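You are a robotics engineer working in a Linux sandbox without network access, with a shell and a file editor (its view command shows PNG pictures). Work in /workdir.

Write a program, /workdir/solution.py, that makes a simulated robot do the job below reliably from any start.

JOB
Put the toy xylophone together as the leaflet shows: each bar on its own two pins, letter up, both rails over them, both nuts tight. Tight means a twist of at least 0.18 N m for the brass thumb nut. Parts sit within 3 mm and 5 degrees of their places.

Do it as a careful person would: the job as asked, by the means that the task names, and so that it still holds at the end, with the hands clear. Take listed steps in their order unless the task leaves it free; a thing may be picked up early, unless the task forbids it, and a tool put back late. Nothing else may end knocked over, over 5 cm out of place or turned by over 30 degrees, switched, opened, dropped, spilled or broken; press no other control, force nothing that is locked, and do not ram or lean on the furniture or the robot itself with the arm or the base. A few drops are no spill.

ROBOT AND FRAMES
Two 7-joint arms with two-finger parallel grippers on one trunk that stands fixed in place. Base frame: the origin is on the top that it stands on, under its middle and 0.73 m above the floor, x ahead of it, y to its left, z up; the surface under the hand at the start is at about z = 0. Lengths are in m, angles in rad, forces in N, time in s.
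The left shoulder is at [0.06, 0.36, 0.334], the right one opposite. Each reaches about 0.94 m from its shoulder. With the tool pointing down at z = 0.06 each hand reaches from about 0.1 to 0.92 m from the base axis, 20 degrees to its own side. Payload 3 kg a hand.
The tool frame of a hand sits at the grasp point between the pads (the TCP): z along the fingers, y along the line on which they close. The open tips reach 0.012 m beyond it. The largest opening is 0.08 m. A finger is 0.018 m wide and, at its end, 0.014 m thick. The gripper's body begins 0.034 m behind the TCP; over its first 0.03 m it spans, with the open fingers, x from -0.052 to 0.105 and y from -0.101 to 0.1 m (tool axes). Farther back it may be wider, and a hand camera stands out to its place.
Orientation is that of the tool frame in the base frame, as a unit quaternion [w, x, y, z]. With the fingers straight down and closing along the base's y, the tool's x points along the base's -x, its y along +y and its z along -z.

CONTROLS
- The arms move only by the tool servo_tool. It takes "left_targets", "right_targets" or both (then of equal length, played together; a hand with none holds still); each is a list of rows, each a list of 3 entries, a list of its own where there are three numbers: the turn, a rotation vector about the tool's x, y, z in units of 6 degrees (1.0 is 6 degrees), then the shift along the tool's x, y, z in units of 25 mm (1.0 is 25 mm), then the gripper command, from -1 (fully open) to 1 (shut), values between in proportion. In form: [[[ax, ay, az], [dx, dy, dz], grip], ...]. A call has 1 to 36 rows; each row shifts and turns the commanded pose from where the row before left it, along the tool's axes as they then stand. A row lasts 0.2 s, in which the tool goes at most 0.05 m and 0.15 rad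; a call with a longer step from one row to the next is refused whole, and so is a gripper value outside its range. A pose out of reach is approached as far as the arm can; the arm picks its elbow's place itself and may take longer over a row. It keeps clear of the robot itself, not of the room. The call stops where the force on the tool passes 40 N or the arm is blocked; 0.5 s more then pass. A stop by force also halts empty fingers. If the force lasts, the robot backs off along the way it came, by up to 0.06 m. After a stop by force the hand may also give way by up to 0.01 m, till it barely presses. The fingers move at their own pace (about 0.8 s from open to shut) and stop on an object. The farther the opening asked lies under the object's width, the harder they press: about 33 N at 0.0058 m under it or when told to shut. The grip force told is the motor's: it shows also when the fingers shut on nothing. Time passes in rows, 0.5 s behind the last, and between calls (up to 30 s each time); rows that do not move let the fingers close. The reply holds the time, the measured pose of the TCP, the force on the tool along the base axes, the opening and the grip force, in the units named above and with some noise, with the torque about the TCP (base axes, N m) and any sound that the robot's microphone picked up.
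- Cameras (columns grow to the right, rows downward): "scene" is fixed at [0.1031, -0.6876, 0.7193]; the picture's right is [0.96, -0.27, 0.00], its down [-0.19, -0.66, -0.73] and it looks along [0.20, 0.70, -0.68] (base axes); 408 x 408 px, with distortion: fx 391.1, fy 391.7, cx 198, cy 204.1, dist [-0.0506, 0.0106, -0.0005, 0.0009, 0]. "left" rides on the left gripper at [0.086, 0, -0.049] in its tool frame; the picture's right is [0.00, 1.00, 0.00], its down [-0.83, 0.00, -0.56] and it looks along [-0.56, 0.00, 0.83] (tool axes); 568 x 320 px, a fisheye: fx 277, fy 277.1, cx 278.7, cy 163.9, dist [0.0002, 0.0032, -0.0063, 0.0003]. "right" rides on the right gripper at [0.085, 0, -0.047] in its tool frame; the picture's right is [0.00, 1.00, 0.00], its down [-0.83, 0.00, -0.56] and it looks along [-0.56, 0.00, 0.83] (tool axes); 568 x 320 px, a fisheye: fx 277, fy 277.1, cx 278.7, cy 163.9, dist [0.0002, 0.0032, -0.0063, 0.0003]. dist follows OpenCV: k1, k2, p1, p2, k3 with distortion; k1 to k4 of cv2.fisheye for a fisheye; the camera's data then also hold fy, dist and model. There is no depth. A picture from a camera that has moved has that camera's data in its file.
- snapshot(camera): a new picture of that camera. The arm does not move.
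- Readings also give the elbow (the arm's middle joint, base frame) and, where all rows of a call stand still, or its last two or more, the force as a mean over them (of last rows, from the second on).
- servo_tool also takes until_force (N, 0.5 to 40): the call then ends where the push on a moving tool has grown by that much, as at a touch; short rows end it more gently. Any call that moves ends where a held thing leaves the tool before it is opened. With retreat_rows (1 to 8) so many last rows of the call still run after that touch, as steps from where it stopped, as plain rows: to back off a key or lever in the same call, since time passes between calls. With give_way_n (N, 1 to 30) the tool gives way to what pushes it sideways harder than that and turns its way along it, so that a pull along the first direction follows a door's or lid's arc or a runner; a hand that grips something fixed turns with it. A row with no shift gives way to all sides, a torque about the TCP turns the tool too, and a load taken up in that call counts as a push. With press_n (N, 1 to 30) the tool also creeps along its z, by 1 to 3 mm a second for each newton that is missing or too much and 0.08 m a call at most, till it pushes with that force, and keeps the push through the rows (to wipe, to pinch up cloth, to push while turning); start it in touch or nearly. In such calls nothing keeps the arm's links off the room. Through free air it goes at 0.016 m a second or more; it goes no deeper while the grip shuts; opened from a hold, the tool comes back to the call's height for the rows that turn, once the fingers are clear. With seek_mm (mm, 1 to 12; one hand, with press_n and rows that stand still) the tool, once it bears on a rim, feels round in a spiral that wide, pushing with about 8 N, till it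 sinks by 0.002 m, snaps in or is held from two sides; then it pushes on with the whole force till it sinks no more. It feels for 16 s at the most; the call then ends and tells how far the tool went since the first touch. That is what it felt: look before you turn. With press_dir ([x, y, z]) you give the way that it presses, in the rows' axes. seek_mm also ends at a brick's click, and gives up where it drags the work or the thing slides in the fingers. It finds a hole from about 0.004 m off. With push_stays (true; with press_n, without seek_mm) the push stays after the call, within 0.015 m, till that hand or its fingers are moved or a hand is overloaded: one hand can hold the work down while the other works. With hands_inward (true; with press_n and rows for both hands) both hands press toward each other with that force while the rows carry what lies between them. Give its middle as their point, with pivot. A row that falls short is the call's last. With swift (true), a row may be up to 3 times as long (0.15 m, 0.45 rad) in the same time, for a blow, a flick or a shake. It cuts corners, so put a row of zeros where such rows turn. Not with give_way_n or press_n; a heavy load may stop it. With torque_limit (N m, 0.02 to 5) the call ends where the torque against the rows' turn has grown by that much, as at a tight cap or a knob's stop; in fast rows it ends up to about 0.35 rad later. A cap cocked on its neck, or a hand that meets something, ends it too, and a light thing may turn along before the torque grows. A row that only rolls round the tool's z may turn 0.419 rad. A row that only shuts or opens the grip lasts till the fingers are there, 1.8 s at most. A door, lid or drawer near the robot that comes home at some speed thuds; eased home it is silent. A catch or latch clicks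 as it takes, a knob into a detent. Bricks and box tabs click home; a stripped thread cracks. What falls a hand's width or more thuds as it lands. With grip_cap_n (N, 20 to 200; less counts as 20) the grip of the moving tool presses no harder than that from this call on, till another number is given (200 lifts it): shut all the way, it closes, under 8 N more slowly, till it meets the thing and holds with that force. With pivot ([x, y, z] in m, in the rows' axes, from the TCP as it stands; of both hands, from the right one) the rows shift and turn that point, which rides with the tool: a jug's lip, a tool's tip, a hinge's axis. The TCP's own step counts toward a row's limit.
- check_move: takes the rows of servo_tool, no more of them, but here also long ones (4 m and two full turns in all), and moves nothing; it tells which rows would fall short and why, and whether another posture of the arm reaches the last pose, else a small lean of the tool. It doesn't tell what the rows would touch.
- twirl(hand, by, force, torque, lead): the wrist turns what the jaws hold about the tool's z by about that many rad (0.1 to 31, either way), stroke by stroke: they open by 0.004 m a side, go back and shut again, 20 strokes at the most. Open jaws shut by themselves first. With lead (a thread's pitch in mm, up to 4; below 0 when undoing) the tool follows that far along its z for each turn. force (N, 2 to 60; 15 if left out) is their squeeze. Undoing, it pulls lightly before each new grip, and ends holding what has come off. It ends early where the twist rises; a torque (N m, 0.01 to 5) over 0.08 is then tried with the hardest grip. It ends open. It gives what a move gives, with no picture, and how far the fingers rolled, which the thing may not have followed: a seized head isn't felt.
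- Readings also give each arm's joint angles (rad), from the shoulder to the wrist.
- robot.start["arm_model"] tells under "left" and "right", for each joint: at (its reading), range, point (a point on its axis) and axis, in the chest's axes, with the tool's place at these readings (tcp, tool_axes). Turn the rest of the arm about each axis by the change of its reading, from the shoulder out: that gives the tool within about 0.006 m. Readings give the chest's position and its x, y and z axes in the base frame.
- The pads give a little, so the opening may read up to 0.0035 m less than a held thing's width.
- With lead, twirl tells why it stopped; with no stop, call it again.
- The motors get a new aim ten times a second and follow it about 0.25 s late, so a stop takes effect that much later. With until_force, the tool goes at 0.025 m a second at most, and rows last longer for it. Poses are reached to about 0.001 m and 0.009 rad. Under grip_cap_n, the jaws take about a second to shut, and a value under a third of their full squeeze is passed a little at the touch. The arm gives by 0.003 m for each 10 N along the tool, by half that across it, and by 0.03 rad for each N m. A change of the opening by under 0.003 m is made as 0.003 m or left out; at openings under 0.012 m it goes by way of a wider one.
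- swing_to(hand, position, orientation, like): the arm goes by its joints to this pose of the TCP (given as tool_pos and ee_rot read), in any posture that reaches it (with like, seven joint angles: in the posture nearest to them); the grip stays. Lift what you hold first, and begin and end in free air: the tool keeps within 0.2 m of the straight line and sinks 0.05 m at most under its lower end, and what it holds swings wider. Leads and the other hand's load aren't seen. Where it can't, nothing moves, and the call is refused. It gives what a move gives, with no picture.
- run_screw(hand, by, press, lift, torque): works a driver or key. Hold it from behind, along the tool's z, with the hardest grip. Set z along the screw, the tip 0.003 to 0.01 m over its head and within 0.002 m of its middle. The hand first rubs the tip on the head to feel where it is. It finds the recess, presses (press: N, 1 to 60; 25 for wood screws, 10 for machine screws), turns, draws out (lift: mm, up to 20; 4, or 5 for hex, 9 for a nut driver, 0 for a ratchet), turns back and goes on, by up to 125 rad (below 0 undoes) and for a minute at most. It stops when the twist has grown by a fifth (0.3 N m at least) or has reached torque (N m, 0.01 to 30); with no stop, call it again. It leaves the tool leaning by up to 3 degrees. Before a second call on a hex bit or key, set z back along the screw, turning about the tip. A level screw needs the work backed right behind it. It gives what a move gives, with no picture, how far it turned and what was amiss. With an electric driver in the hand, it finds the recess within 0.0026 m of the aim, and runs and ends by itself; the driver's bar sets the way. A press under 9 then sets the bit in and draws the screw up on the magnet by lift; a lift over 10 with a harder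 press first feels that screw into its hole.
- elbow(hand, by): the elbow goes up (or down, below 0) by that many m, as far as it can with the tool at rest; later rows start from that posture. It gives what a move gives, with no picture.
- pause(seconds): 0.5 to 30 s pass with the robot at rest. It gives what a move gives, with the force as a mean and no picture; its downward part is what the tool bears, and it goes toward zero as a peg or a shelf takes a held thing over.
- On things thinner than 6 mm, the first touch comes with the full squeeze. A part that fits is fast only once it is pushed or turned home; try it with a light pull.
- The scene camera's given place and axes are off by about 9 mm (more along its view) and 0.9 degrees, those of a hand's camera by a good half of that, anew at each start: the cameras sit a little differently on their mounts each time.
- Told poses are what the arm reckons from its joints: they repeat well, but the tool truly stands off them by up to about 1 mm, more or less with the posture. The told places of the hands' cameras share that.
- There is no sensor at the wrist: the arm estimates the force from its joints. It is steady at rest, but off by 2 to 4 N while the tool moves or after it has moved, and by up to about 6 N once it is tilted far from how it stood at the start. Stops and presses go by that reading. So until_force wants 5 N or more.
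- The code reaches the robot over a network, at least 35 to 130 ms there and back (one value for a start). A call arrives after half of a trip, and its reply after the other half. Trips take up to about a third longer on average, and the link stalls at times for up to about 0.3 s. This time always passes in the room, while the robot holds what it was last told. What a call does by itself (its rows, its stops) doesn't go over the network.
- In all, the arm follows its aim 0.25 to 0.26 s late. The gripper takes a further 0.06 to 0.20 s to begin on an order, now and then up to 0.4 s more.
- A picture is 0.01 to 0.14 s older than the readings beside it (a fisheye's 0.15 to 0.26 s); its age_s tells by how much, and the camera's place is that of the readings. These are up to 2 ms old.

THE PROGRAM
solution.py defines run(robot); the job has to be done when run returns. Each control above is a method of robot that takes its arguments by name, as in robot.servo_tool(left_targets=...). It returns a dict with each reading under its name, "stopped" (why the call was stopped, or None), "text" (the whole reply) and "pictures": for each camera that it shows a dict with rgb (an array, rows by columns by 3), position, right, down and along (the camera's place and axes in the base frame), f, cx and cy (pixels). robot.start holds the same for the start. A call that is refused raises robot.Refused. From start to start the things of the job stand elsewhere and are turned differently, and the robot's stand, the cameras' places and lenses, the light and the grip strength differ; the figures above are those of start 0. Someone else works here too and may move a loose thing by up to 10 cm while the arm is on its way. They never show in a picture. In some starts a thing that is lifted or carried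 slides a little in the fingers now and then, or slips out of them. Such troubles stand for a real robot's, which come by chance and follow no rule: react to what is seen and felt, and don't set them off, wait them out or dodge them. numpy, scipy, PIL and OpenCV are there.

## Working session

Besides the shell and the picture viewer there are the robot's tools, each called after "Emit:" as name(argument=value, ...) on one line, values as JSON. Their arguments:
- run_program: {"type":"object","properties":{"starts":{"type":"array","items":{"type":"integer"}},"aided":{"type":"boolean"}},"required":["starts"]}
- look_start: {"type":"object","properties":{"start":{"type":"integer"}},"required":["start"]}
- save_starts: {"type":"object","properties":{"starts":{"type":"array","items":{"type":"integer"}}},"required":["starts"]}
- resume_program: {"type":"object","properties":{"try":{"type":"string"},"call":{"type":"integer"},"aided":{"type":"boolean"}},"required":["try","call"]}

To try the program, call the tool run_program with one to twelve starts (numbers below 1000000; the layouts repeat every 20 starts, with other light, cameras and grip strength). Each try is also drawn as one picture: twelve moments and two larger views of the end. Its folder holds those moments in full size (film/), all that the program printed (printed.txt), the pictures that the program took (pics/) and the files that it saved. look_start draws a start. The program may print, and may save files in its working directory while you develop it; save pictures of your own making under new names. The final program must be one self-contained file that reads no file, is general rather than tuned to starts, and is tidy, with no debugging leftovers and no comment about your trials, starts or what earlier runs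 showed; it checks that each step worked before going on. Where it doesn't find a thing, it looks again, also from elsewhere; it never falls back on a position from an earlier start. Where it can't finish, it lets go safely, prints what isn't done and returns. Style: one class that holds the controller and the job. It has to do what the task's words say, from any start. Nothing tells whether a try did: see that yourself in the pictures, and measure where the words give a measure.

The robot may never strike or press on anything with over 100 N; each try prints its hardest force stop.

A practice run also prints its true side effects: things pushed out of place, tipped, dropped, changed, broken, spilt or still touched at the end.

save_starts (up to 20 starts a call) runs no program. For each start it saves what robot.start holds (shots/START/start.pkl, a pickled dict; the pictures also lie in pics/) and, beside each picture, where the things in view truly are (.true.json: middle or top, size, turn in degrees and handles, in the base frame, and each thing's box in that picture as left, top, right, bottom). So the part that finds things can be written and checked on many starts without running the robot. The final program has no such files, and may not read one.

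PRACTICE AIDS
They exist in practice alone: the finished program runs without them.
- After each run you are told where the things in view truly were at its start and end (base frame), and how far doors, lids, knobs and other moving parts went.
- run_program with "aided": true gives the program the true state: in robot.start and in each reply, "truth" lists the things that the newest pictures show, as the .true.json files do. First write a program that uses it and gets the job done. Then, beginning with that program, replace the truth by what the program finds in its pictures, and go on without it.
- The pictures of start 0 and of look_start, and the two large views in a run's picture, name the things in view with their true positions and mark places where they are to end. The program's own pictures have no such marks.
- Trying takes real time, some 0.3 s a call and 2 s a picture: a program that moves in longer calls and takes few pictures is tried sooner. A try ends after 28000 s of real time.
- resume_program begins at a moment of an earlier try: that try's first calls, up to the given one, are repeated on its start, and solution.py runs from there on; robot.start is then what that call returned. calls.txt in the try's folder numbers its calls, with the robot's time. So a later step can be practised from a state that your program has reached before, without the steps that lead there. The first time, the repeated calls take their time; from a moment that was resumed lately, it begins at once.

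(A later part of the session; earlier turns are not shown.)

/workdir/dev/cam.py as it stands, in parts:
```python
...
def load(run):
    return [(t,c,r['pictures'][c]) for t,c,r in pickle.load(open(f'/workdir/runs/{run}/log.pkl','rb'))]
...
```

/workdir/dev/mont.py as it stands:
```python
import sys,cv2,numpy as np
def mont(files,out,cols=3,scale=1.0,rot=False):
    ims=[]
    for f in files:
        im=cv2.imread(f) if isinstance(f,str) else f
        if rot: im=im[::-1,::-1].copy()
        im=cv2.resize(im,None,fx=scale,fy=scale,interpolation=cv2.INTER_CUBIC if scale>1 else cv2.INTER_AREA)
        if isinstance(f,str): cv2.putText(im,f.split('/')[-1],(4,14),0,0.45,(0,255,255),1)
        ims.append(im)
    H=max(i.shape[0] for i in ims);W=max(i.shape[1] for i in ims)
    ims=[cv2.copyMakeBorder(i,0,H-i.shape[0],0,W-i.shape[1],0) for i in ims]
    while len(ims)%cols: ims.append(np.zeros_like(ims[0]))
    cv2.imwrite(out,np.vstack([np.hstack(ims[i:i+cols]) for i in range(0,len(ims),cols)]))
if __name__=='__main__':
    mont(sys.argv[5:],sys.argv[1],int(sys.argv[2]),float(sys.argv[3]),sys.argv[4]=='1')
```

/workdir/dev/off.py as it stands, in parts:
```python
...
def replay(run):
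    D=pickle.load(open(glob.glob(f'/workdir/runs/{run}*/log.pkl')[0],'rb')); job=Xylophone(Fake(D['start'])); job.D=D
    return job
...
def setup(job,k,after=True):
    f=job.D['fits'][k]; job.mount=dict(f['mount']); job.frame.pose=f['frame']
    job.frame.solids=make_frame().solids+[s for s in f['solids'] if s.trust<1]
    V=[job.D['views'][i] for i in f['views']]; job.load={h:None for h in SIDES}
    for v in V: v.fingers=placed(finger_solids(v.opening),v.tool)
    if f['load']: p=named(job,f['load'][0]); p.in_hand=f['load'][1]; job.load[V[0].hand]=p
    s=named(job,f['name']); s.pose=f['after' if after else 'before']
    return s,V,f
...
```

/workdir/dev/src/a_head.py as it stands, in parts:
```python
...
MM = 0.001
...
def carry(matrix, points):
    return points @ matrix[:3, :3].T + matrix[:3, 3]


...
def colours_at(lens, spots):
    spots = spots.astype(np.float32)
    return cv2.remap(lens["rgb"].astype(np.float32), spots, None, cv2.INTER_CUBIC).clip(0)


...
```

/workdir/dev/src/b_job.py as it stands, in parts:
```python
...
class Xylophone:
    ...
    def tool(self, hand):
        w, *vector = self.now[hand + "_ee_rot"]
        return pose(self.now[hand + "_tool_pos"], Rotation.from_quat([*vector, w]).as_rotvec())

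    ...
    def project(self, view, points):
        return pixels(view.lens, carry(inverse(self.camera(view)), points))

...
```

```bash
cd /workdir/dev && cat src/c_job.py; cat mk.sh wrap.py m1.py m2.py off.py
```

```text
    def spot(self, subject, view):
        """Searches the view for the subject and takes its pose from there; False if it isn't in it."""
        before, best = subject.pose, Record(support=0.5, pose=None)
        for guess in self.search(subject, view):
            subject.pose = guess.pose
            if subject.kind == "nut":
                support = guess.score
            else:
                support = self.fit(subject, [view], (8, 8, 10, 1, 1, 3), (8, 6, 4, 3, 2))
            if support > best.support:
                best = Record(support=support, pose=subject.pose)
            if support > 0.75:
                break
        subject.pose = before if best.pose is None else best.pose
        return best.pose is not None

    def hand_for(self, place):
        """The hand that is to go there, with the other one out of its way."""
        busy = [hand for hand in SIDES if self.load[hand]]
        hand = busy[0] if busy else "left" if place[1] > 0 else "right"
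        self.park(self.other(hand))
        return hand

    def locate(self, subject):
        """Looks for the subject where it was last seen and then all over the table."""
        spots = [np.array([x, y, 0.02]) for x, y in LOOKOUTS]
        if subject.pose is not None:
            last = np.array([*subject.pose[:2, 3], 0.02])
            spots = [last] + sorted(spots, key=lambda spot: np.linalg.norm(spot - last))
        for yaws in ((0, 180), (90, -90)):
            for spot in spots:
                view = self.look(self.hand_for(spot), spot, 0.32, yaws)
                if view and self.spot(subject, view):
                    return view
        raise Unfinished(f"the {subject.name} is nowhere to be seen")

    def calibrate(self, hand):
        """Finds how the hand's camera sits on its mount, from views of the frame from all round."""
        self.park(self.other(hand))
        for _ in range(3):
            views, frame = [], level(self.frame.pose, 0)
            for yaw, along, lean in ((0, 0.05, 25), (90, -0.05, 8), (180, 0.05, 8), (-90, -0.05, 25)):
                spot = carry(frame, np.array([along, 0, 0.03]))
                views.append(self.look(hand, spot, 0.19, (yaw - 15, yaw + 15), lean * DEG))
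            views, self.frame.pose, self.mount[hand] = [view for view in views if view], frame, np.eye(4)
            if len(views) > 2 and self.fit(self.frame, views, (8, 8, 0.1, 0.03, 0.03, 3),
                                           (18, 15, 12, 10, 7, 5, 4, 3, 3), calibrate=True) > 0.6:
                return
            self.mount[hand] = np.eye(4)
            self.locate(self.frame)
        raise Unfinished(f"the {hand} camera's pictures don't agree with the frame")

    def survey(self, parts):
        """Looks over both sides of the table for the parts; those of one name go one to a side."""
        for hand, side in SIDES.items():
            spot = np.array([0.33, side * 0.3, 0.02])
            view, names = self.look(self.hand_for(spot), spot, 0.36, (0, 180)), set()
            for part in parts:
                if view and part.pose is None and part.name not in names and self.spot(part, view):
                    names.add(part.name)

    def find_leaflet(self, view):
        guesses = [guess for guess in self.search(self.leaflet, view) if guess.pose[0, 3] > 0.4]
        if guesses:
            self.leaflet.pose = guesses[0].pose

    def follow_frame(self, view):
        """Measures the frame in the view; False if it isn't about where it was."""
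        before = self.frame.pose = level(self.frame.pose, 0)
        if self.fit(self.frame, [view], (3, 3, 1, 0.3, 0.3, 1), (12, 8, 5, 3, 2)) > 0.45:
            return True
        self.frame.pose = before
        return False

    def follow(self, part, view, slack=(5, 5, 3, 2, 2, 3)):
        """Measures a part in the view; False if it isn't about where it was."""
        before = part.pose
        if self.fit(part, [view], slack, (16, 12, 8, 5, 3, 2)) > 0.5:
            return True
        part.pose = before
        return False

    def follow_load(self, hand, view):
        """Measures how the hand holds its load."""
        part = self.load[hand]
        part.pose = view.tool @ part.in_hand
        if not self.follow(part, view, (5, 1.5, 2, 1, 4, 1)):
            return False
        part.in_hand = inverse(view.tool) @ part.pose
        return True

    # ------------------------------------------------------------ bars and rails

    def pick(self, part):
        """Takes a bar or rail from above by its sides; gives the hand that holds it, or None."""
        if part.pose is None:
            self.locate(part)
        hand, width = self.hand_for(part.pose[:3, 3]), 2 * part.solids[0].half[1]
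        beside = 22 * MM if part.kind == "rail" else 0
        grips = [flip @ pose([beside, 0, 4.5 * MM + TIP - BITE]) @ DOWNWARD for flip in (np.eye(4), HALF_TURN)]
        self.set_jaws(hand, width + 14 * MM)
        flat = level(part.pose, part.pose[2, 3])
        depth = HOVER - (flat @ grips[0])[2, 3]
        index = self.travel(hand, [raised(flat @ grip, depth) for grip in grips], depth)
        if index is None:
            raise Unfinished(f"the {part.name} is out of reach")
        for gap in (0.035, 0.0):
            if not self.follow(part, self.snap(hand)):
                self.locate(part)
                return None
            lying = part.pose if tilt_of(part.pose) > 4 * DEG else level(part.pose, part.pose[2, 3])
            goal = raised(lying @ grips[index], gap)
            if not self.slide(hand, goal, **({"step": 0.012} if gap else GENTLY)):
                self.rise(hand)
                return None
        self.load[hand], part.in_hand = part, inverse(grips[index])
        self.set_jaws(hand, 0)
        if self.holds(hand):
            self.rise(hand)
        if self.holds(hand):
            return hand
        self.let_go(hand)
        return None

    def let_go(self, hand):
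        part, self.load[hand] = self.load[hand], None
        self.set_jaws(hand, 2 * part.solids[0].half[1] + 7 * MM)
        self.rise(hand)

    def line_up(self, hand, part):
        """Brings the load just over its pins; gives the tool's pose that would seat it, or None."""
        seats = [part.seat, part.seat @ HALF_TURN]
        goals = [level(self.frame.pose, 0) @ seat @ inverse(part.in_hand) for seat in seats]
        depth = HOVER - goals[0][2, 3]
        index = self.travel(hand, [raised(goal, depth) for goal in goals], depth, (0, part.kind == "bar"))
        if index is None:
            return None
        for gap in (20, 7, 2.5):
            view = self.snap(hand)
            if not self.holds(hand) or not self.follow_load(hand, view):
                return None
            if not self.follow_frame(view):
                self.locate(self.frame)
                return None
            goal = self.frame.pose @ seats[index] @ inverse(part.in_hand)
            if not self.slide(hand, raised(goal, (part.entry + gap) * MM), step=0.008):
                return None
        return goal

    def place(self, hand, part):
        """Threads a bar or rail on its pins and lets go of it there."""
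        for _ in range(6):
            goal = self.line_up(hand, part)
            if not self.holds(hand):
                break
            if goal is not None:
                short = BITE + 1.5 * MM if part.kind == "bar" else 1 * MM
                self.slide(hand, raised(goal, short), step=0.002, until_force=7)
                if self.tool(hand)[2, 3] - goal[2, 3] < short + 3 * MM:
                    break
            self.rise(hand)
        else:
            raise Unfinished(f"the {part.name} won't go on its pins")
        part.pose = self.tool(hand) @ part.in_hand
        self.let_go(hand)

    def is_seated(self, hand, part):
        view = self.snap(hand)
        if not self.follow_frame(view):
            return False
        seat = self.frame.pose @ part.seat
        part.pose = seat
        if not self.follow(part, view):
            return False
        off = inverse(seat) @ part.pose
        return np.abs(off[:3, 3]).max() < 2.5 * MM and np.linalg.norm(turn_of(off)) < 3 * DEG

    def put_on(self, part):
        for _ in range(8):
            hand = self.pick(part)
            if hand:
                self.place(hand, part)
                if self.is_seated(hand, part):
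                    lying = level(inverse(self.frame.pose) @ part.pose, part.seat[2, 3])
                    self.frame.solids += placed(part.solids[:1], lying, trust=0.25)
                    self.frame.looks |= part.looks
                    part.done = True
                    return
        raise Unfinished(f"the {part.name} won't stay on its pins")

    def set_up(self):
        view = self.locate(self.frame)
        self.find_leaflet(view)
        for hand in SIDES:
            self.calibrate(hand)

    def assemble(self):
        self.set_up()
        for parts in (self.bars, self.rails):
            self.survey(parts)
            for part in parts:
                self.put_on(part)

#!/bin/bash
# usage: mk.sh main_file   (dev build)
cd /workdir/dev; cat src/[a-d]_*.py wrap.py $1 > ../solution.py; python3 -m py_compile ../solution.py


# ---- dev harness
import pickle as _pk, functools as _ft, traceback as _tb, time as _tm
np.set_printoptions(precision=1,suppress=True,linewidth=220)
_out=None
def log(*a):
    global _out
    if _out is None: _out=open('out.txt','w')
    print(*a,file=_out,flush=True)
def _p(T): return None if T is None else f'{T[:3,3]*1000} r{turn_of(T)/DEG}'
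class Dev(Xylophone):
    def __init__(s,robot):
        super().__init__(robot); s.views=[]; s.fits=[]; s.n=0; s.depth=0; s.truth={}
    def call(s,control,**a):
        s.n+=1
        try: ok=super().call(control,**a)
        except Exception as e: log('  '*s.depth,'REFUSED',control,str(e)[:200]); raise
        if not ok: log('  '*s.depth,'STOP',control,s.now['stopped'])
        for k in list(s.now):
            if 'reach' in k or 'sound' in k or 'heard' in k: log('  '*s.depth,'NOTE',k,s.now.pop(k))
        return ok
    def snap(s,hand):
        v=super().snap(hand); s.n+=1; v.id=len(s.views); v.n=s.n; v.opening=s.now[hand+'_opening']; v.q=s.posture(hand); s.views.append(v); return v
    def fit(s,subject,views,slack,reaches=(10,7,5,3,2),calibrate=False):
        before=subject.pose; part=s.load[views[0].hand]
        rec=dict(name=subject.name,before=before,views=[v.id for v in views],slack=slack,reaches=reaches,mount=dict(s.mount),frame=s.frame.pose,solids=list(s.frame.solids),load=part and (part.name,part.in_hand))
        a=super().fit(subject,views,slack,reaches,calibrate); rec.update(after=subject.pose,support=a); s.fits.append(rec)
        log('  '*s.depth,f'fit#{len(s.fits)-1} v{views[0].id}',subject.name,f'{a:.2f}',_p(subject.pose),'d',_p(inverse(before)@subject.pose), ('mount '+_p(s.mount[views[0].hand])) if calibrate else '')
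        return a
    def slide(s,hand,goal,step=0.02,**feel):
        ok=super().slide(hand,goal,step,**feel); t=s.tool(hand)
        log('  '*s.depth,'slide',ok,goal[:3,3]*1000,'err',(t[:3,3]-goal[:3,3])*1000,np.round(turn_of(t@inverse(goal))/DEG,2).tolist(),'F',s.now[hand+'_wrist_force'],'op',s.now[hand+'_opening'],'q',s.posture(hand))
        return ok
    def travel(s,hand,goals,depth=0.0,dislike=None):
        n=s.n; t=_tm.process_time(); i=super().travel(hand,goals,depth,dislike)
        log('  '*s.depth,'travel',hand,i,s.tool(hand)[:3,3]*1000,'q',s.posture(hand),'risk',s.risk(hand,s.posture(hand)[None])[0],'calls',s.n-n,f'cpu {_tm.process_time()-t:.1f}')
        return i
    def swing(s,hand,q,splits=2):
        q0=s.posture(hand); path=np.linspace(q0,q,21); T,P,A=forward(s.arms[hand],path); tl=np.degrees(np.arccos(np.clip(-T[:,2,2],-1,1))); line=np.linspace(T[0,:3,3],T[-1,:3,3],21)
        ok=super().swing(hand,q,splits); err=np.abs(s.posture(hand)-q).max()
        if not ok or err>0.25 or getattr(s,'verbose',0):
            log('  '*s.depth,'swing',int(ok),f'tilt {tl[0]:.0f} {tl.max():.0f} {tl[-1]:.0f} rot {np.linalg.norm(turn_of(inverse(T[0])@T[-1]))/DEG:.0f} z {T[0,2,3]:.2f} {T[:,2,3].min():.2f} {T[-1,2,3]:.2f} dev {np.linalg.norm(T[:,:3,3]-line,axis=1).max():.2f}',q0,q-q0,T[-1,:3,3]*1000,f'err {err:.2f}')
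        return ok
    def save(s):
        _pk.dump(dict(views=s.views,fits=s.fits,start=s.robot.start,mount=s.mount),open('log.pkl','wb'))
def _traced(name):
    f=getattr(Xylophone,name)
    def g(s,*a,**k):
        log('  '*s.depth+f'>{name}',*[getattr(x,'name',x if isinstance(x,str) else '') for x in a],f't={s.now["time"]} n={s.n}'); s.depth+=1
        try: r=f(s,*a,**k)
        finally: s.depth-=1
        if r is None or isinstance(r,(bool,str,np.bool_)): log('  '*s.depth+f'<{name}',r)
        return r
    setattr(Dev,name,g)
for _n in 'locate calibrate survey pick place line_up is_seated put_on fasten pick_nut measure_nut stand_up screw_on turn_over inspect'.split():
    if hasattr(Xylophone,_n): _traced(_n)
def run(robot):
    job=Dev(robot)
    try: main(job)
    except Exception: log(_tb.format_exc()); print(_tb.format_exc()[-600:])
    finally: job.save()
    print('done:',[p.name.split()[0] for p in job.bars+job.rails+job.nuts if p.done],'t',job.now['time'],'calls',job.n,'pics',len(job.views),'cpu',round(_tm.process_time()))
import glob as _glob
def resumed(robot,run):
    D=_pk.load(open(_glob.glob(f'/workdir/runs/{run}*/log.pkl')[0],'rb'))
    st={**D['start'],**{k:v for k,v in robot.start.items() if k!='pictures'}}
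    class W:
        start=D['start']; Refused=robot.Refused
        def __getattr__(s,k): return getattr(robot,k)
    job=Dev(W()); job.now=st; job.mount=D['mount']; job.D=D
    return job
def main(job):
    job.assemble()
    log('leaflet',_p(job.leaflet.pose))
def run(robot):
    job=resumed(robot,'008'); job.verbose=1; job.leaflet.pose=pose([0.52,0.04,0])
    hand='left'; job.jaws[hand]=1.; part=job.bars[0]; job.load[hand]=part; part.in_hand=pose([0,0,0.01])@DOWNWARD
    for p,f in(((0.283,0.146),0),((0.292,0.275),1),((0.283,0.08),0),((0.292,0.375),1),((0.283,-0.08),1),((0.292,0.325),0),((0.283,0.146),0)):
        job.travel(hand,[pose([*p,HOVER],Z*np.pi*f)@DOWNWARD],0.06)
import sys,pickle,time,glob; sys.path.insert(0,'/workdir/dev')
import numpy as np
src=''.join(open(f).read() for f in sorted(glob.glob('/workdir/dev/src/[a-d]_*.py')))
exec(compile(src,'sol','exec'))
from mont import mont
np.set_printoptions(precision=2,suppress=True,linewidth=200)
class Fake:
    Refused=RuntimeError
    def __init__(s,start): s.start=start
def old_views(job,L):
    V=[]
    for tag,c,r in L[1:]:
        job.now.update(r['state']); lens=r['pictures'][c]
        V.append(Record(tag=tag,hand=c,lens=lens,told=job.told_camera(lens),tool=job.tool(c),fingers=placed(finger_solids(0.08),job.tool(c))))
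    return V
def draw(job,view,subjects,scale=2,reach=2):
    im=cv2.resize(view.lens['rgb'][...,::-1],None,fx=scale,fy=scale,interpolation=cv2.INTER_CUBIC)
    for s in subjects:
        e=job.edges(s,view,reach)
        if e:
            for u,k,o in zip(e.spots,e.strength,e.offsets):
                cv2.circle(im,tuple(((u+.5)*scale-.5).round().astype(int)),1 if scale>1.6 else 0,(0,255,0) if k>0 and abs(o)<1.2 else (0,0,255),-1)
    return im
def replay(run):
    D=pickle.load(open(glob.glob(f'/workdir/runs/{run}*/log.pkl')[0],'rb')); job=Xylophone(Fake(D['start'])); job.D=D
    return job
def named(job,name): return [p for p in [job.frame,job.leaflet]+job.bars+job.rails+job.nuts if p.name==name][0]
def setup(job,k,after=True):
    f=job.D['fits'][k]; job.mount=dict(f['mount']); job.frame.pose=f['frame']
    job.frame.solids=make_frame().solids+[s for s in f['solids'] if s.trust<1]
    V=[job.D['views'][i] for i in f['views']]; job.load={h:None for h in SIDES}
    for v in V: v.fingers=placed(finger_solids(v.opening),v.tool)
    if f['load']: p=named(job,f['load'][0]); p.in_hand=f['load'][1]; job.load[V[0].hand]=p
    s=named(job,f['name']); s.pose=f['after' if after else 'before']
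    return s,V,f
def show(run,groups,scale=1.5,cols=2,out='/tmp/a.png'):
    job=replay(run); ims=[]
    for g in groups:
        im=None
        for k in np.atleast_1d(g):
            s,V,f=setup(job,k); v=V[0]
            if im is None: im=cv2.resize(v.lens['rgb'][...,::-1],None,fx=scale,fy=scale,interpolation=cv2.INTER_CUBIC); y=16
            e=job.edges(s,v,2)
            if e:
                for u,kk,o in zip(e.spots,e.strength,e.offsets): cv2.circle(im,tuple(((u+.5)*scale-.5).round().astype(int)),1,(0,255,0) if kk>0 and abs(o)<1.5 else (0,0,255),-1)
            cv2.putText(im,f"#{k} {s.name} {f['support']:.2f}",(4,y),0,0.5,(0,255,255),1); y+=16
        ims.append(im)
    mont(ims,out,cols,1)
```

```bash
cd /workdir && ls runs shots start0/pics; cat shots/0/pics/000_scene.true.json 2>/dev/null | head -c 3000; ls shots/0 shots/0/pics; ls runs/008_start2; head -c 1500 runs/008_start2/calls.txt
```

```text
runs:
002_start7
003_start0
004_start0
005_start0
006_start1
006_start11
006_start15
006_start5
006_start6
006_start7
007_start11
008_start2
009_start2
010_start2

shots:
0
1
10
11
12
13
14
15
16
17
18
19
2
3
4
5
6
7
8
9

start0/pics:
000_left.json
000_left.png
000_right.json
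000_right.png
000_scene.json
000_scene.png
{"time_s": 0.0, "things": [{"name": "xylophone frame", "centre": [0.266, 0.02, 0.035], "size": [0.313, 0.16, 0.069], "yaw": 6.0, "tilt": 0, "foot_top_z": [0.0, 0.069], "box": [130, 174, 252, 246]}, {"name": "blue tone bar", "centre": [0.293, 0.275, 0.021], "size": [0.024, 0.115, 0.009], "yaw": -90.0, "tilt": 0, "foot_top_z": [0.016, 0.025], "box": [158, 142, 196, 155]}, {"name": "red tone bar", "centre": [0.293, 0.325, 0.021], "size": [0.024, 0.151, 0.009], "yaw": -90.0, "tilt": 0, "foot_top_z": [0.016, 0.025], "box": [149, 132, 198, 147]}, {"name": "pink tone bar", "centre": [0.293, 0.375, 0.021], "size": [0.024, 0.101, 0.009], "yaw": -90.0, "tilt": 0, "foot_top_z": [0.016, 0.025], "box": [154, 125, 186, 136]}, {"name": "yellow tone bar", "centre": [0.293, 0.425, 0.021], "size": [0.024, 0.137, 0.009], "yaw": -90.0, "tilt": 0, "foot_top_z": [0.016, 0.025], "box": [146, 117, 188, 129]}, {"name": "keeper rail", "centre": [0.35, 0.475, 0.021], "size": [0.31, 0.016, 0.009], "yaw": 0.0, "tilt": 0, "foot_top_z": [0.016, 0.025], "box": [135, 104, 223, 122]}, {"name": "green tone bar", "centre": [0.287, -0.162, 0.021], "size": [0.024, 0.13, 0.009], "yaw": -94.0, "tilt": 0, "foot_top_z": [0.016, 0.025], "box": [190, 247, 249, 267]}, {"name": "purple tone bar", "centre": [0.284, -0.212, 0.021], "size": [0.024, 0.108, 0.009], "yaw": -94.0, "tilt": 0, "foot_top_z": [0.016, 0.025], "box": [200, 265, 250, 284]}, {"name": "orange tone bar", "centre": [0.281, -0.262, 0.021], "size": [0.024, 0.144, 0.009], "yaw": -94.0, "tilt": 0, "foot_top_z": [0.016, 0.025], "box": [196, 282, 266, 306]}, {"name": "teal tone bar", "centre": [0.278, -0.312, 0.021], "size": [0.024, 0.122, 0.009], "yaw": -94.0, "tilt": 0, "foot_top_z": [0.016, 0.025], "box": [207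, 302, 269, 326]}, {"name": "keeper rail", "centre": [0.332, -0.365, 0.021], "size": [0.31, 0.016, 0.009], "yaw": -4.0, "tilt": 0, "foot_top_z": [0.016, 0.025], "box": [195, 311, 348, 351]}, {"name": "brass thumb nut", "centre": [0.453, 0.306, 0.017], "size": [0.026, 0.026, 0.018], "yaw": 60.0, "tilt": 0, "foot_top_z": [0.008, 0.026], "box": [220, 131, 228, 139]}, {"name": "brass thumb nut", "centre": [0.496, -0.284, 0.009], "size": [0.026, 0.026, 0.018], "yaw": 113.0, "tilt": 0, "foot_top_z": [0.0, 0.018], "box": [320, 274, 333, 288]}, {"name": "xylophone leaflet", "centre": [0.615, 0.043, 0.133], "size": [0.42, 0.193, 0.265], "yaw": -89.0, "tilt": 0, "foot_top_z": [0.0, 0.265], "box": [247, 75, 403, 243]}, {"name": "pale parts board", "centre": [0.333, -0.265, 0.01], "size": [0.25, 0.29, 0.019], "yaw": -94.0, "tilt": 0, "foot_top_z": [0.0, 0.019], "box": [178, 239, 344, 363]}, {"name": "window sash", "centre": [0.852, 0.007, 0.685], "handles": [[0.771, 0.076, 0.685]], "moves": "turns", "axis": [0.0, 0.0, 1.0], "pivot": [0.813, -0.182, 0.685], "now": 0.0, "shut_open": [0.0, 80.0], "box": [393, 26, 411, 86]}]}shots/0:
pics
start.pkl

shots/0/pics:
000_left.json
000_left.png
000_left.true.json
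000_right.json
000_right.png
000_right.true.json
000_scene.json
000_scene.png
000_scene.true.json
calls.txt
film
film.png
log.pkl
out.txt
pics
printed.txt
solution.py
1 1.3 s swing_to
2 2.6 s swing_to
3 3.7 s pause
4 5.6 s swing_to
5 6.6 s pause
6 7.7 s pause
7 7.8 s snapshot
8 11.3 s swing_to
9 12.4 s pause
10 13.4 s pause
11 13.5 s snapshot
12 15.6 s swing_to
13 17.3 s swing_to
14 18.4 s pause
15 19.4 s pause
16 19.5 s snapshot
17 22.7 s swing_to
18 26.0 s swing_to
19 27.0 s pause
20 28.2 s pause
21 28.2 s snapshot
22 30.3 s swing_to
23 32.0 s swing_to
24 33.1 s pause
25 34.1 s pause
26 34.2 s snapshot
27 37.0 s swing_to
28 38.6 s swing_to
29 39.6 s pause
30 42.3 s swing_to
31 44.3 s swing_to
32 45.4 s pause
33 46.5 s pause
34 46.5 s snapshot
35 48.3 s swing_to
36 49.3 s pause
37 50.4 s pause
38 50.5 s snapshot
39 52.5 s swing_to
40 54.3 s swing_to
41 55.4 s pause
42 56.4 s pause
43 56.5 s snapshot
44 59.4 s swing_to
45 62.3 s swing_to
46 63.3 s pause
47 64.4 s pause
48 64.5 s snapshot
49 67.8 s swing_to
50 69.6 s swing_to
51 70.6 s pause
52 71.8 s swing_to
53 72.9 s swing_to
54 73.9 s pause
55 75.0 s pause
56 75.1 s snapshot
57 80.1 s swing_to
58 81.1 s swing_to
59 82.1 s pause
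60 83.4 s swing_to
61 84.4 s swing_to
62 85.5 s pause
63 86.5 s pause
64 86.6 s snapshot
65 88.7 s swing_to
66 89.9 s swing_to
67 91.0 s pause
68 92.2 s servo_tool
69 94.1 s swing_to
70 95.7 s swing_to
71 97.4 s swing_to
72 98.5 s pause
73 99.5 s pause
74 99.6 s snapshot
75 101.2 s servo_tool
76 102.2 s pause
77 102.3 s snapshot
78 104.7 s servo_tool
79 105.7 s servo_tool
80 107.8 s servo_tool
81 110.9 s swing_to
82 114.2 s swing_to
83 116.2 s swing_to
84 118.0 s
```

View /workdir/start0/pics/000_scene.png

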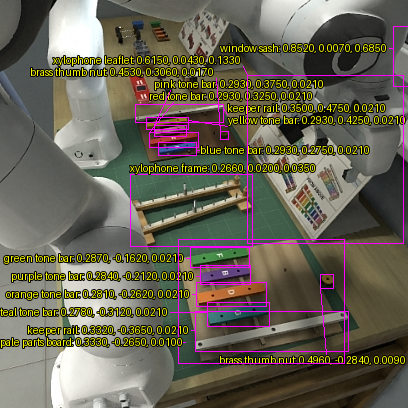

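```bash
cd /workdir && python3 - <<'E'
import json,glob
for s in range(20):
    T={}
    for f in glob.glob(f'shots/{s}/pics/*.true.json'):
        for t in json.load(open(f))['things']:
            T[(t['name'],tuple(t['centre']))]=t
    print(s,[ (n.split()[0],t['tilt']) for (n,c),t in T.items() if ('bar' in n or 'rail' in n) and t.get('tilt')], [(c,t['tilt'],t['yaw'],t['foot_top_z']) for (n,c),t in T.items() if 'nut' in n], sum('bar' in n for n,c in T))
E
grep -n "is_seated" -A3 runs/008_start2/out.txt | cut -c1-170 | head -80
```

```text
0 [] [((0.453, 0.306, 0.017), 0, 60.0, [0.008, 0.026]), ((0.496, -0.284, 0.009), 0, 113.0, [0.0, 0.018])] 8
1 [] [((0.405, 0.32, 0.017), 0, 151.0, [0.008, 0.026]), ((0.348, -0.301, 0.017), 0, 15.0, [0.008, 0.026])] 8
2 [] [((0.474, 0.254, 0.017), 0, -116.0, [0.008, 0.026]), ((0.409, -0.36, 0.017), 0, -148.0, [0.008, 0.026])] 8
3 [] [((0.438, 0.335, 0.017), 0, -107.0, [0.008, 0.026]), ((0.399, -0.287, 0.017), 0, -62.0, [0.008, 0.026])] 8
4 [] [((0.451, 0.298, 0.017), 0, 137.0, [0.008, 0.026]), ((0.402, -0.236, 0.017), 0, 137.0, [0.008, 0.026])] 8
5 [] [((0.5, 0.326, 0.011), 44, 80.0, [-0.007, 0.028]), ((0.409, -0.346, 0.017), 0, -140.0, [0.008, 0.026])] 8
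6 [] [((0.5, 0.259, 0.011), 46, -23.0, [-0.007, 0.029]), ((0.464, -0.287, 0.017), 0, -32.0, [0.008, 0.026])] 8
7 [] [((0.507, 0.328, 0.013), 90, 95.0, [-0.003, 0.029]), ((0.408, -0.321, 0.017), 0, 78.0, [0.008, 0.026])] 8
8 [] [((0.479, 0.311, 0.017), 0, -45.0, [0.008, 0.026]), ((0.504, -0.244, 0.011), 45, 160.0, [-0.008, 0.03])] 8
9 [] [((0.467, 0.365, 0.017), 0, 66.0, [0.008, 0.026]), ((0.381, -0.272, 0.017), 0, -64.0, [0.008, 0.026])] 8
10 [] [((0.483, 0.383, 0.017), 0, -84.0, [0.008, 0.026]), ((0.433, -0.221, 0.017), 0, 62.0, [0.008, 0.026])] 8
11 [] [((0.468, 0.261, 0.017), 0, -152.0, [0.008, 0.026]), ((0.423, -0.195, 0.017), 0, 121.0, [0.008, 0.026])] 8
12 [] [((0.431, 0.303, 0.017), 0, 146.0, [0.008, 0.026]), ((0.373, -0.25, 0.017), 0, -151.0, [0.008, 0.026])] 8
13 [] [((0.458, 0.322, 0.017), 0, -9.0, [0.008, 0.026]), ((0.499, -0.228, 0.009), 0, 56.0, [0.0, 0.018])] 8
14 [] [((0.4, 0.238, 0.017), 0, -138.0, [0.008, 0.026]), ((0.442, -0.342, 0.017), 0, -177.0, [0.008, 0.026])] 8
15 [] [((0.474, 0.182, 0.013), 90, -4.0, [-0.006, 0.031]), ((0.405, -0.188, 0.017), 0, -100.0, [0.008, 0.026])] 8
16 [] [((0.483, 0.279, 0.017), 0, 41.0, [0.008, 0.026]), ((0.432, -0.254, 0.017), 0, 108.0, [0.008, 0.026])] 8
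17 [] [((0.48, 0.356, 0.017), 0, -101.0, [0.008, 0.026]), ((0.473, -0.301, 0.017), 0, 100.0, [0.008, 0.026])] 8
18 [] [((0.47, 0.211, 0.017), 0, 90.0, [0.008, 0.026]), ((0.435, -0.34, 0.017), 0, -166.0, [0.008, 0.026])] 8
19 [] [((0.419, 0.359, 0.017), 0, -17.0, [0.008, 0.026]), ((0.458, -0.214, 0.017), 0, -36.0, [0.008, 0.026])] 8
86:  >is_seated left red bar t=149.7 n=118
87-     fit#33 v16 frame 0.65 [282.4  27.    0.4] r[ -0.2  -0.2 -90.1] d [0.3 0.2 0.4] r[-0.  -0.2  0.1] 
88-     fit#34 v16 red bar 0.47 [282.8 147.2  34.2] r[-0.2  0.4 -0.3] d [ 0.3  0.6 -0.6] r[ 0.   0.3 -0.3] 
89:  <is_seated False
90-  >pick red bar t=150.7 n=120
91-     travel left 0 [282.7 146.2 115. ] q [-0.4 -1.1  1.6  2.9  1.4  1.1 -0.1] risk [1.2] calls 3 cpu 0.3
92-     fit#35 v17 red bar 0.95 [285.4 147.2  34.1] r[-0.4  0.  -0.3] d [ 2.9  0.6 -0.7] r[-0.1  0.  -0.2] 
--
113:  >is_seated left red bar t=183.2 n=147
114-     fit#43 v22 frame 0.73 [283.4  27.9   0.5] r[ -0.1  -0.1 -90.1] d [0.2 0.1 0.5] r[-0.  -0.1 -0. ] 
115-     fit#44 v22 red bar 0.95 [284.5 147.4  34.5] r[-0.1  0.3 -0.3] d [ 0.7 -0.1 -0.7] r[ 0.   0.3 -0.1] 
116:  <is_seated True
117-<put_on None
118->put_on orange bar t=184.3 n=149
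119-  >pick orange bar t=184.3 n=149
--
143:  >is_seated right orange bar t=225.4 n=182
144-     fit#53 v28 frame 0.78 [281.4  27.5   0.3] r[ -0.1  -0.1 -90.1] d [-0.3  0.1  0.3] r[ 0.  -0.1  0. ] 
145-     fit#54 v28 orange bar 0.88 [281.9 113.6  35.1] r[-0.   0.1 -0. ] d [ 0.4 -0.5  0. ] r[0.1 0.1 0. ] 
146:  <is_seated True
147-<put_on None
148->put_on yellow bar t=226.5 n=184
149-  >pick yellow bar t=226.5 n=184
--
182:  >is_seated left yellow bar t=272.7 n=223
183-     fit#63 v34 frame 0.82 [282.4  28.2   0.2] r[ -0.1  -0.1 -90. ] d [0.1 0.2 0.2] r[ 0.  -0.2  0. ] 
184-     fit#64 v34 yellow bar 0.96 [282.6  81.2  34.5] r[-0.1  0.2 -0.1] d [ 0.2 -0.6 -0.4] r[ 0.1  0.2 -0.1] 
185:  <is_seated True
186-<put_on None
187->put_on green bar t=273.8 n=225
188-  >pick green bar t=273.8 n=225
--
212:  >is_seated right green bar t=316.8 n=257
213-     fit#73 v40 frame 0.77 [281.5  27.3   0.1] r[ -0.  -0. -90.] d [ 0.  -0.   0.1] r[-0.  -0.1  0.1] 
214-     fit#74 v40 green bar 0.93 [281.5  47.3  34.4] r[ 0.1  0.2 -0.1] d [-0.  -0.6 -0.6] r[ 0.1  0.2 -0.1] 
215:  <is_seated True
216-<put_on None
217->put_on teal bar t=317.8 n=259
218-  >pick teal bar t=317.8 n=259
--
244:  >is_seated right teal bar t=356.4 n=292
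245-     fit#83 v46 frame 0.71 [282.4  27.6   0.2] r[ -0.    0.  -90.1] d [ 0.1 -0.2  0.2] r[-0.1  0.  -0.1] 
246-     fit#84 v46 teal bar 0.42 [283.2   7.1  34.2] r[-0.1  0.4  0.1] d [ 0.8 -0.  -0.8] r[-0.1  0.4  0.2] 
247:  <is_seated False
248-  >pick teal bar t=357.5 n=294
249-     travel right 0 [ 380.1 -420.2  300.1] q [ 0.7 -0.9 -0.8  2.7 -0.7  1.2  0.4] risk [0.3] calls 3 cpu 0.3
250-     travel left 1 [281.9   6.7 115.1] q [-0.6  1.1  1.5  2.6 -1.3  1.1 -1.3] risk [0.3] calls 3 cpu 0.3
```

View /workdir/runs/008_start2/film.png

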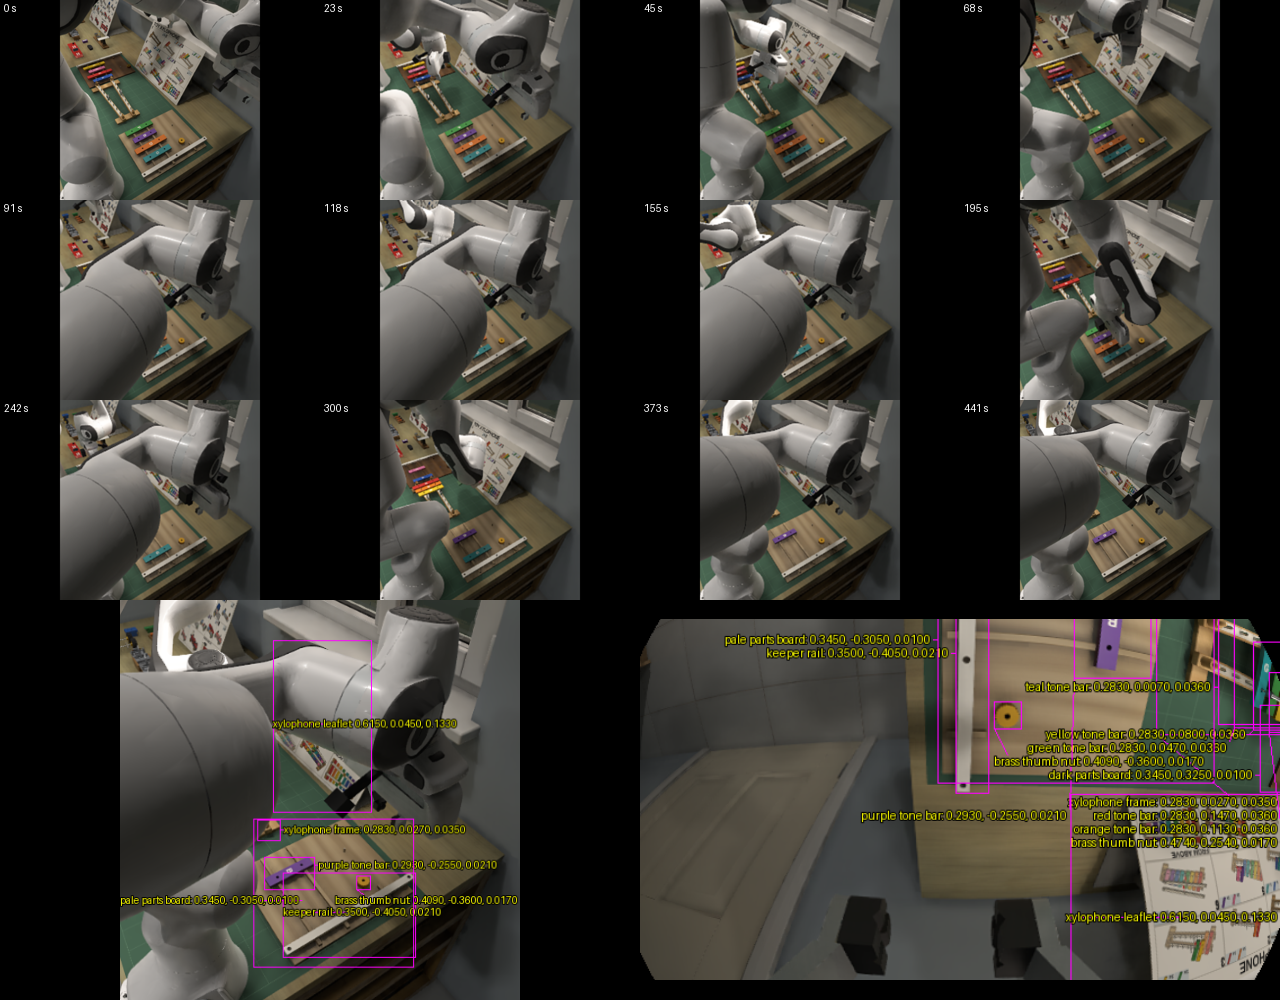

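```bash
cd /workdir && for d in runs/*; do echo $d $(stat -c '%y' $d/solution.py | cut -c12-19) $(stat -c '%y' $d/film.png | cut -c12-19) $(wc -l < $d/calls.txt) $(tail -1 $d/calls.txt) $(ls $d/pics | wc -l); done; ls -la --time-style=full-iso runs/008_start2/pics | head; cat dev/e5.py; cat dev/t4.py
```

```text
runs/002_start7 6
runs/003_start0 01:40:25 00:00:00 51 51 45.7 s snapshot 52
runs/004_start0 01:43:03 00:00:00 28 28 18.3 s snapshot 18
runs/005_start0 01:47:01 00:00:00 63 63 67.4 s snapshot 64
runs/006_start1 01:52:20 00:00:00 26 26 36.8 s servo_tool 26
runs/006_start11 01:52:54 00:00:00 26 26 38.6 s servo_tool 26
runs/006_start15 01:52:55 00:00:00 26 26 37.0 s servo_tool 26
runs/006_start5 01:52:19 00:00:00 26 26 36.5 s servo_tool 26
runs/006_start6 01:52:19 00:00:00 26 26 36.6 s servo_tool 26
runs/006_start7 01:52:20 00:00:00 26 26 38.5 s servo_tool 26
runs/007_start11 02:00:32 00:00:00 73 73 51.1 s snapshot 76
runs/008_start2 02:17:14 00:00:00 349 349 441.1 s servo_tool 128
runs/009_start2 02:27:22 00:00:00 96 96 132.2 s pause 0
runs/010_start2 02:30:46 00:00:00 105 105 155.4 s pause 0
total 16664
drwxr-xr-x 2 agent agent   4096 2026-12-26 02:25:02.340668679 +0000 .
drwxr-xr-x 4 agent agent   4096 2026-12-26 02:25:21.605206106 +0000 ..
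-rw-r--r-- 1 agent agent    272 1970-01-01 00:00:00.000000000 +0000 000_left.json
-rw-r--r-- 1 agent agent 252187 1970-01-01 00:00:00.000000000 +0000 000_left.png
-rw-r--r-- 1 agent agent    270 1970-01-01 00:00:00.000000000 +0000 000_right.json
-rw-r--r-- 1 agent agent 272472 1970-01-01 00:00:00.000000000 +0000 000_right.png
-rw-r--r-- 1 agent agent    278 1970-01-01 00:00:00.000000000 +0000 000_scene.json
-rw-r--r-- 1 agent agent 262386 1970-01-01 00:00:00.000000000 +0000 000_scene.png
-rw-r--r-- 1 agent agent    270 1970-01-01 00:00:00.000000000 +0000 008_left.json
def run(robot):
    b=B(robot); out=open('out.txt','w')
    np.set_printoptions(precision=2,suppress=True,linewidth=200)
    import builtins; globals()['print']=lambda *a,**k: builtins.print(*a,file=out,flush=True)
    b.move('left',[0.42,0.35,0.3],down())
    h='right'
    p=np.array([0.33,-0.04,0.12]); R=down(90)
    b.move(h,[0.4,-0.1,0.2],R)
    x,y,z,w=Rot.from_matrix(R).as_quat()
    b.last=robot.swing_to(hand=h,position=list(p),orientation=[w,x,y,z])
    def rep(tag,cam=True):
        pp,RR=b.pose(h); s=f'{tag:22s} err {(pp-p)*1000} {np.degrees(Rot.from_matrix(RR@R.T).as_rotvec())}'
        if cam:
            c=robot.snapshot(camera=h)['pictures'][h]; Rc=np.stack([c['right'],c['down'],c['along']],1)@np.array([[0,-.8269,-.5623],[1,0,0],[0,-.5623,.8269]]).T
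            s+=f"  cam {(c['position']-Rc@[0.0862,0,-0.0489]-p)*1000} {np.degrees(Rot.from_matrix(Rc@R.T).as_rotvec())}"
        print(s,b.last[h+'_wrist_force'],b.last['time'])
    rep('swing'); b.last=robot.pause(seconds=0.5); rep('pause'); b.last=robot.pause(seconds=2); rep('pause')
    def step(d,a=0,n=1):
        nonlocal p,R
        d=np.array(d)/1000; p=p+d
        b.last=robot.servo_tool(right_targets=[[[0,0,-a/6/n],list(R.T@d/0.025/n),-1]]*n); R=Rz(np.radians(a))@R
        rep(f'{d*1000} {a}')
    for k in range(3): step([0,0,0])
    for k in range(4): step([0.5,0,0])
    for k in range(4): step([-0.5,0,0])
    for k in range(3): step([0,0.3,0])
    for k in range(3): step([0,0,0],0.2)
    for k in range(3): step([0,0,0],-0.2)
    for k in range(4): step([0,0,-5],0,2)
    for k in range(2): step([0,0,20],0,2)
    print(robot.check_move(right_targets=b.rows(h,[0.104,-0.041,0.09],down(90),-1))['text'])
    r=b.move(h,[0.19,-0.041,0.1],down(90)); b.snap('scene')
    r=b.move(h,[0.104,-0.041,0.1],down(90),until_force=7); print(r['text'][-600:]); b.snap('scene'); b.snap('right')
    r=b.move(h,[0.104,-0.041,0.065],down(90),until_force=7); b.snap('right')
    r=b.move(h,[0.104,-0.041,0.1],down(90),until_force=7)
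    r=b.move(h,[0.07,-0.01,0.1],down(90),until_force=7); print(r['text'][-600:]); b.snap('right')
    b.move('left',[0.2,0.2,0.2],down(-120,-10)); b.snap('left')
    b.save()
from off import *
job=replay('008'); F=job.D['fits']
ks=[k for k,f in enumerate(F) if 'bar' in f['name'] and f['support']>0.4 and k<90]
for rim,dw,dl,th in((0,0,0,9),(0.7,0,0,9),(1.2,0,0,9),(1.2,.3,.3,9),(0,-.4,-.6,9),(0,0,0,8),(0.7,0,0,8.5)):
    out={'far':[],'hover':[],'low':[],'hand':[],'seat':[]}; res=[]
    for k in ks:
        s,V,f=setup(job,k); L=[b[2] for b in BARS if b[0] in s.name][0]
        s.solids[0].rim=rim*MM; s.solids[0].half=np.array([L+dl,24+dw,th])*MM/2
        for m in s.solids[1:]: m.pose[2,3]=np.sign(m.pose[2,3])*th/2*MM
        a=job.fit(s,V,(5,5,10,3,3,3),(4,3,2,2)); e=job.edges(s,V[0],2); res.append(np.mean(np.minimum(np.abs(e.offsets[e.strength>0]),1)))
        z=V[0].tool[2,3]; key='hand' if f['load'] else 'seat' if s.pose[2,3]>0.028 else 'far' if z>0.2 else 'hover' if z>0.1 else 'low'
        if abs(s.pose[1,3]-V[0].tool[1,3])<0.15: out[key].append((s.pose[2,3] if key!='hand' else -(inverse(V[0].tool)@s.pose)[2,3])*1000+th/2)
    print(rim,dw,dl,th,round(np.mean(res),3),{k:f'{np.mean(v):.1f}±{np.std(v):.1f}' for k,v in out.items()})stat: cannot statx 'runs/002_start7/solution.py': No such file or directory
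stat: cannot statx 'runs/002_start7/film.png': No such file or directory
bash: runs/002_start7/calls.txt: No such file or directory
tail: cannot open 'runs/002_start7/calls.txt' for reading: No such file or directory
ls: cannot access 'runs/009_start2/pics': No such file or directory
ls: cannot access 'runs/010_start2/pics': No such file or directory
```

```bash
cd /workdir/dev && cat > t5.py <<'E'
from off import *
job=replay('008'); F=job.D['fits']; ims=[]
for k,f in enumerate(F):
    if 'bar' in f['name'] and f['support']>0.4 and not f['load'] and k<90:
        s,V,f=setup(job,k); v=V[0]
        x,y=np.meshgrid(np.arange(12,-12,-0.25),np.arange(12,-12,-0.25),indexing='ij')
        P=carry(s.pose,np.stack([x,y,0*x+4.5],-1)*MM)
        im=colours_at(v.lens,job.project(v,P)).clip(0,255).astype(np.uint8)[...,::-1].copy()
        cv2.putText(im,f'{k} {v.tool[2,3]*1000:.0f}',(0,10),0,0.35,(0,0,0),1)
        ims.append(im)
print(len(ims)); mont(ims,'/tmp/a.png',11,1)
E
python3 t5.py
```

```text
34
```

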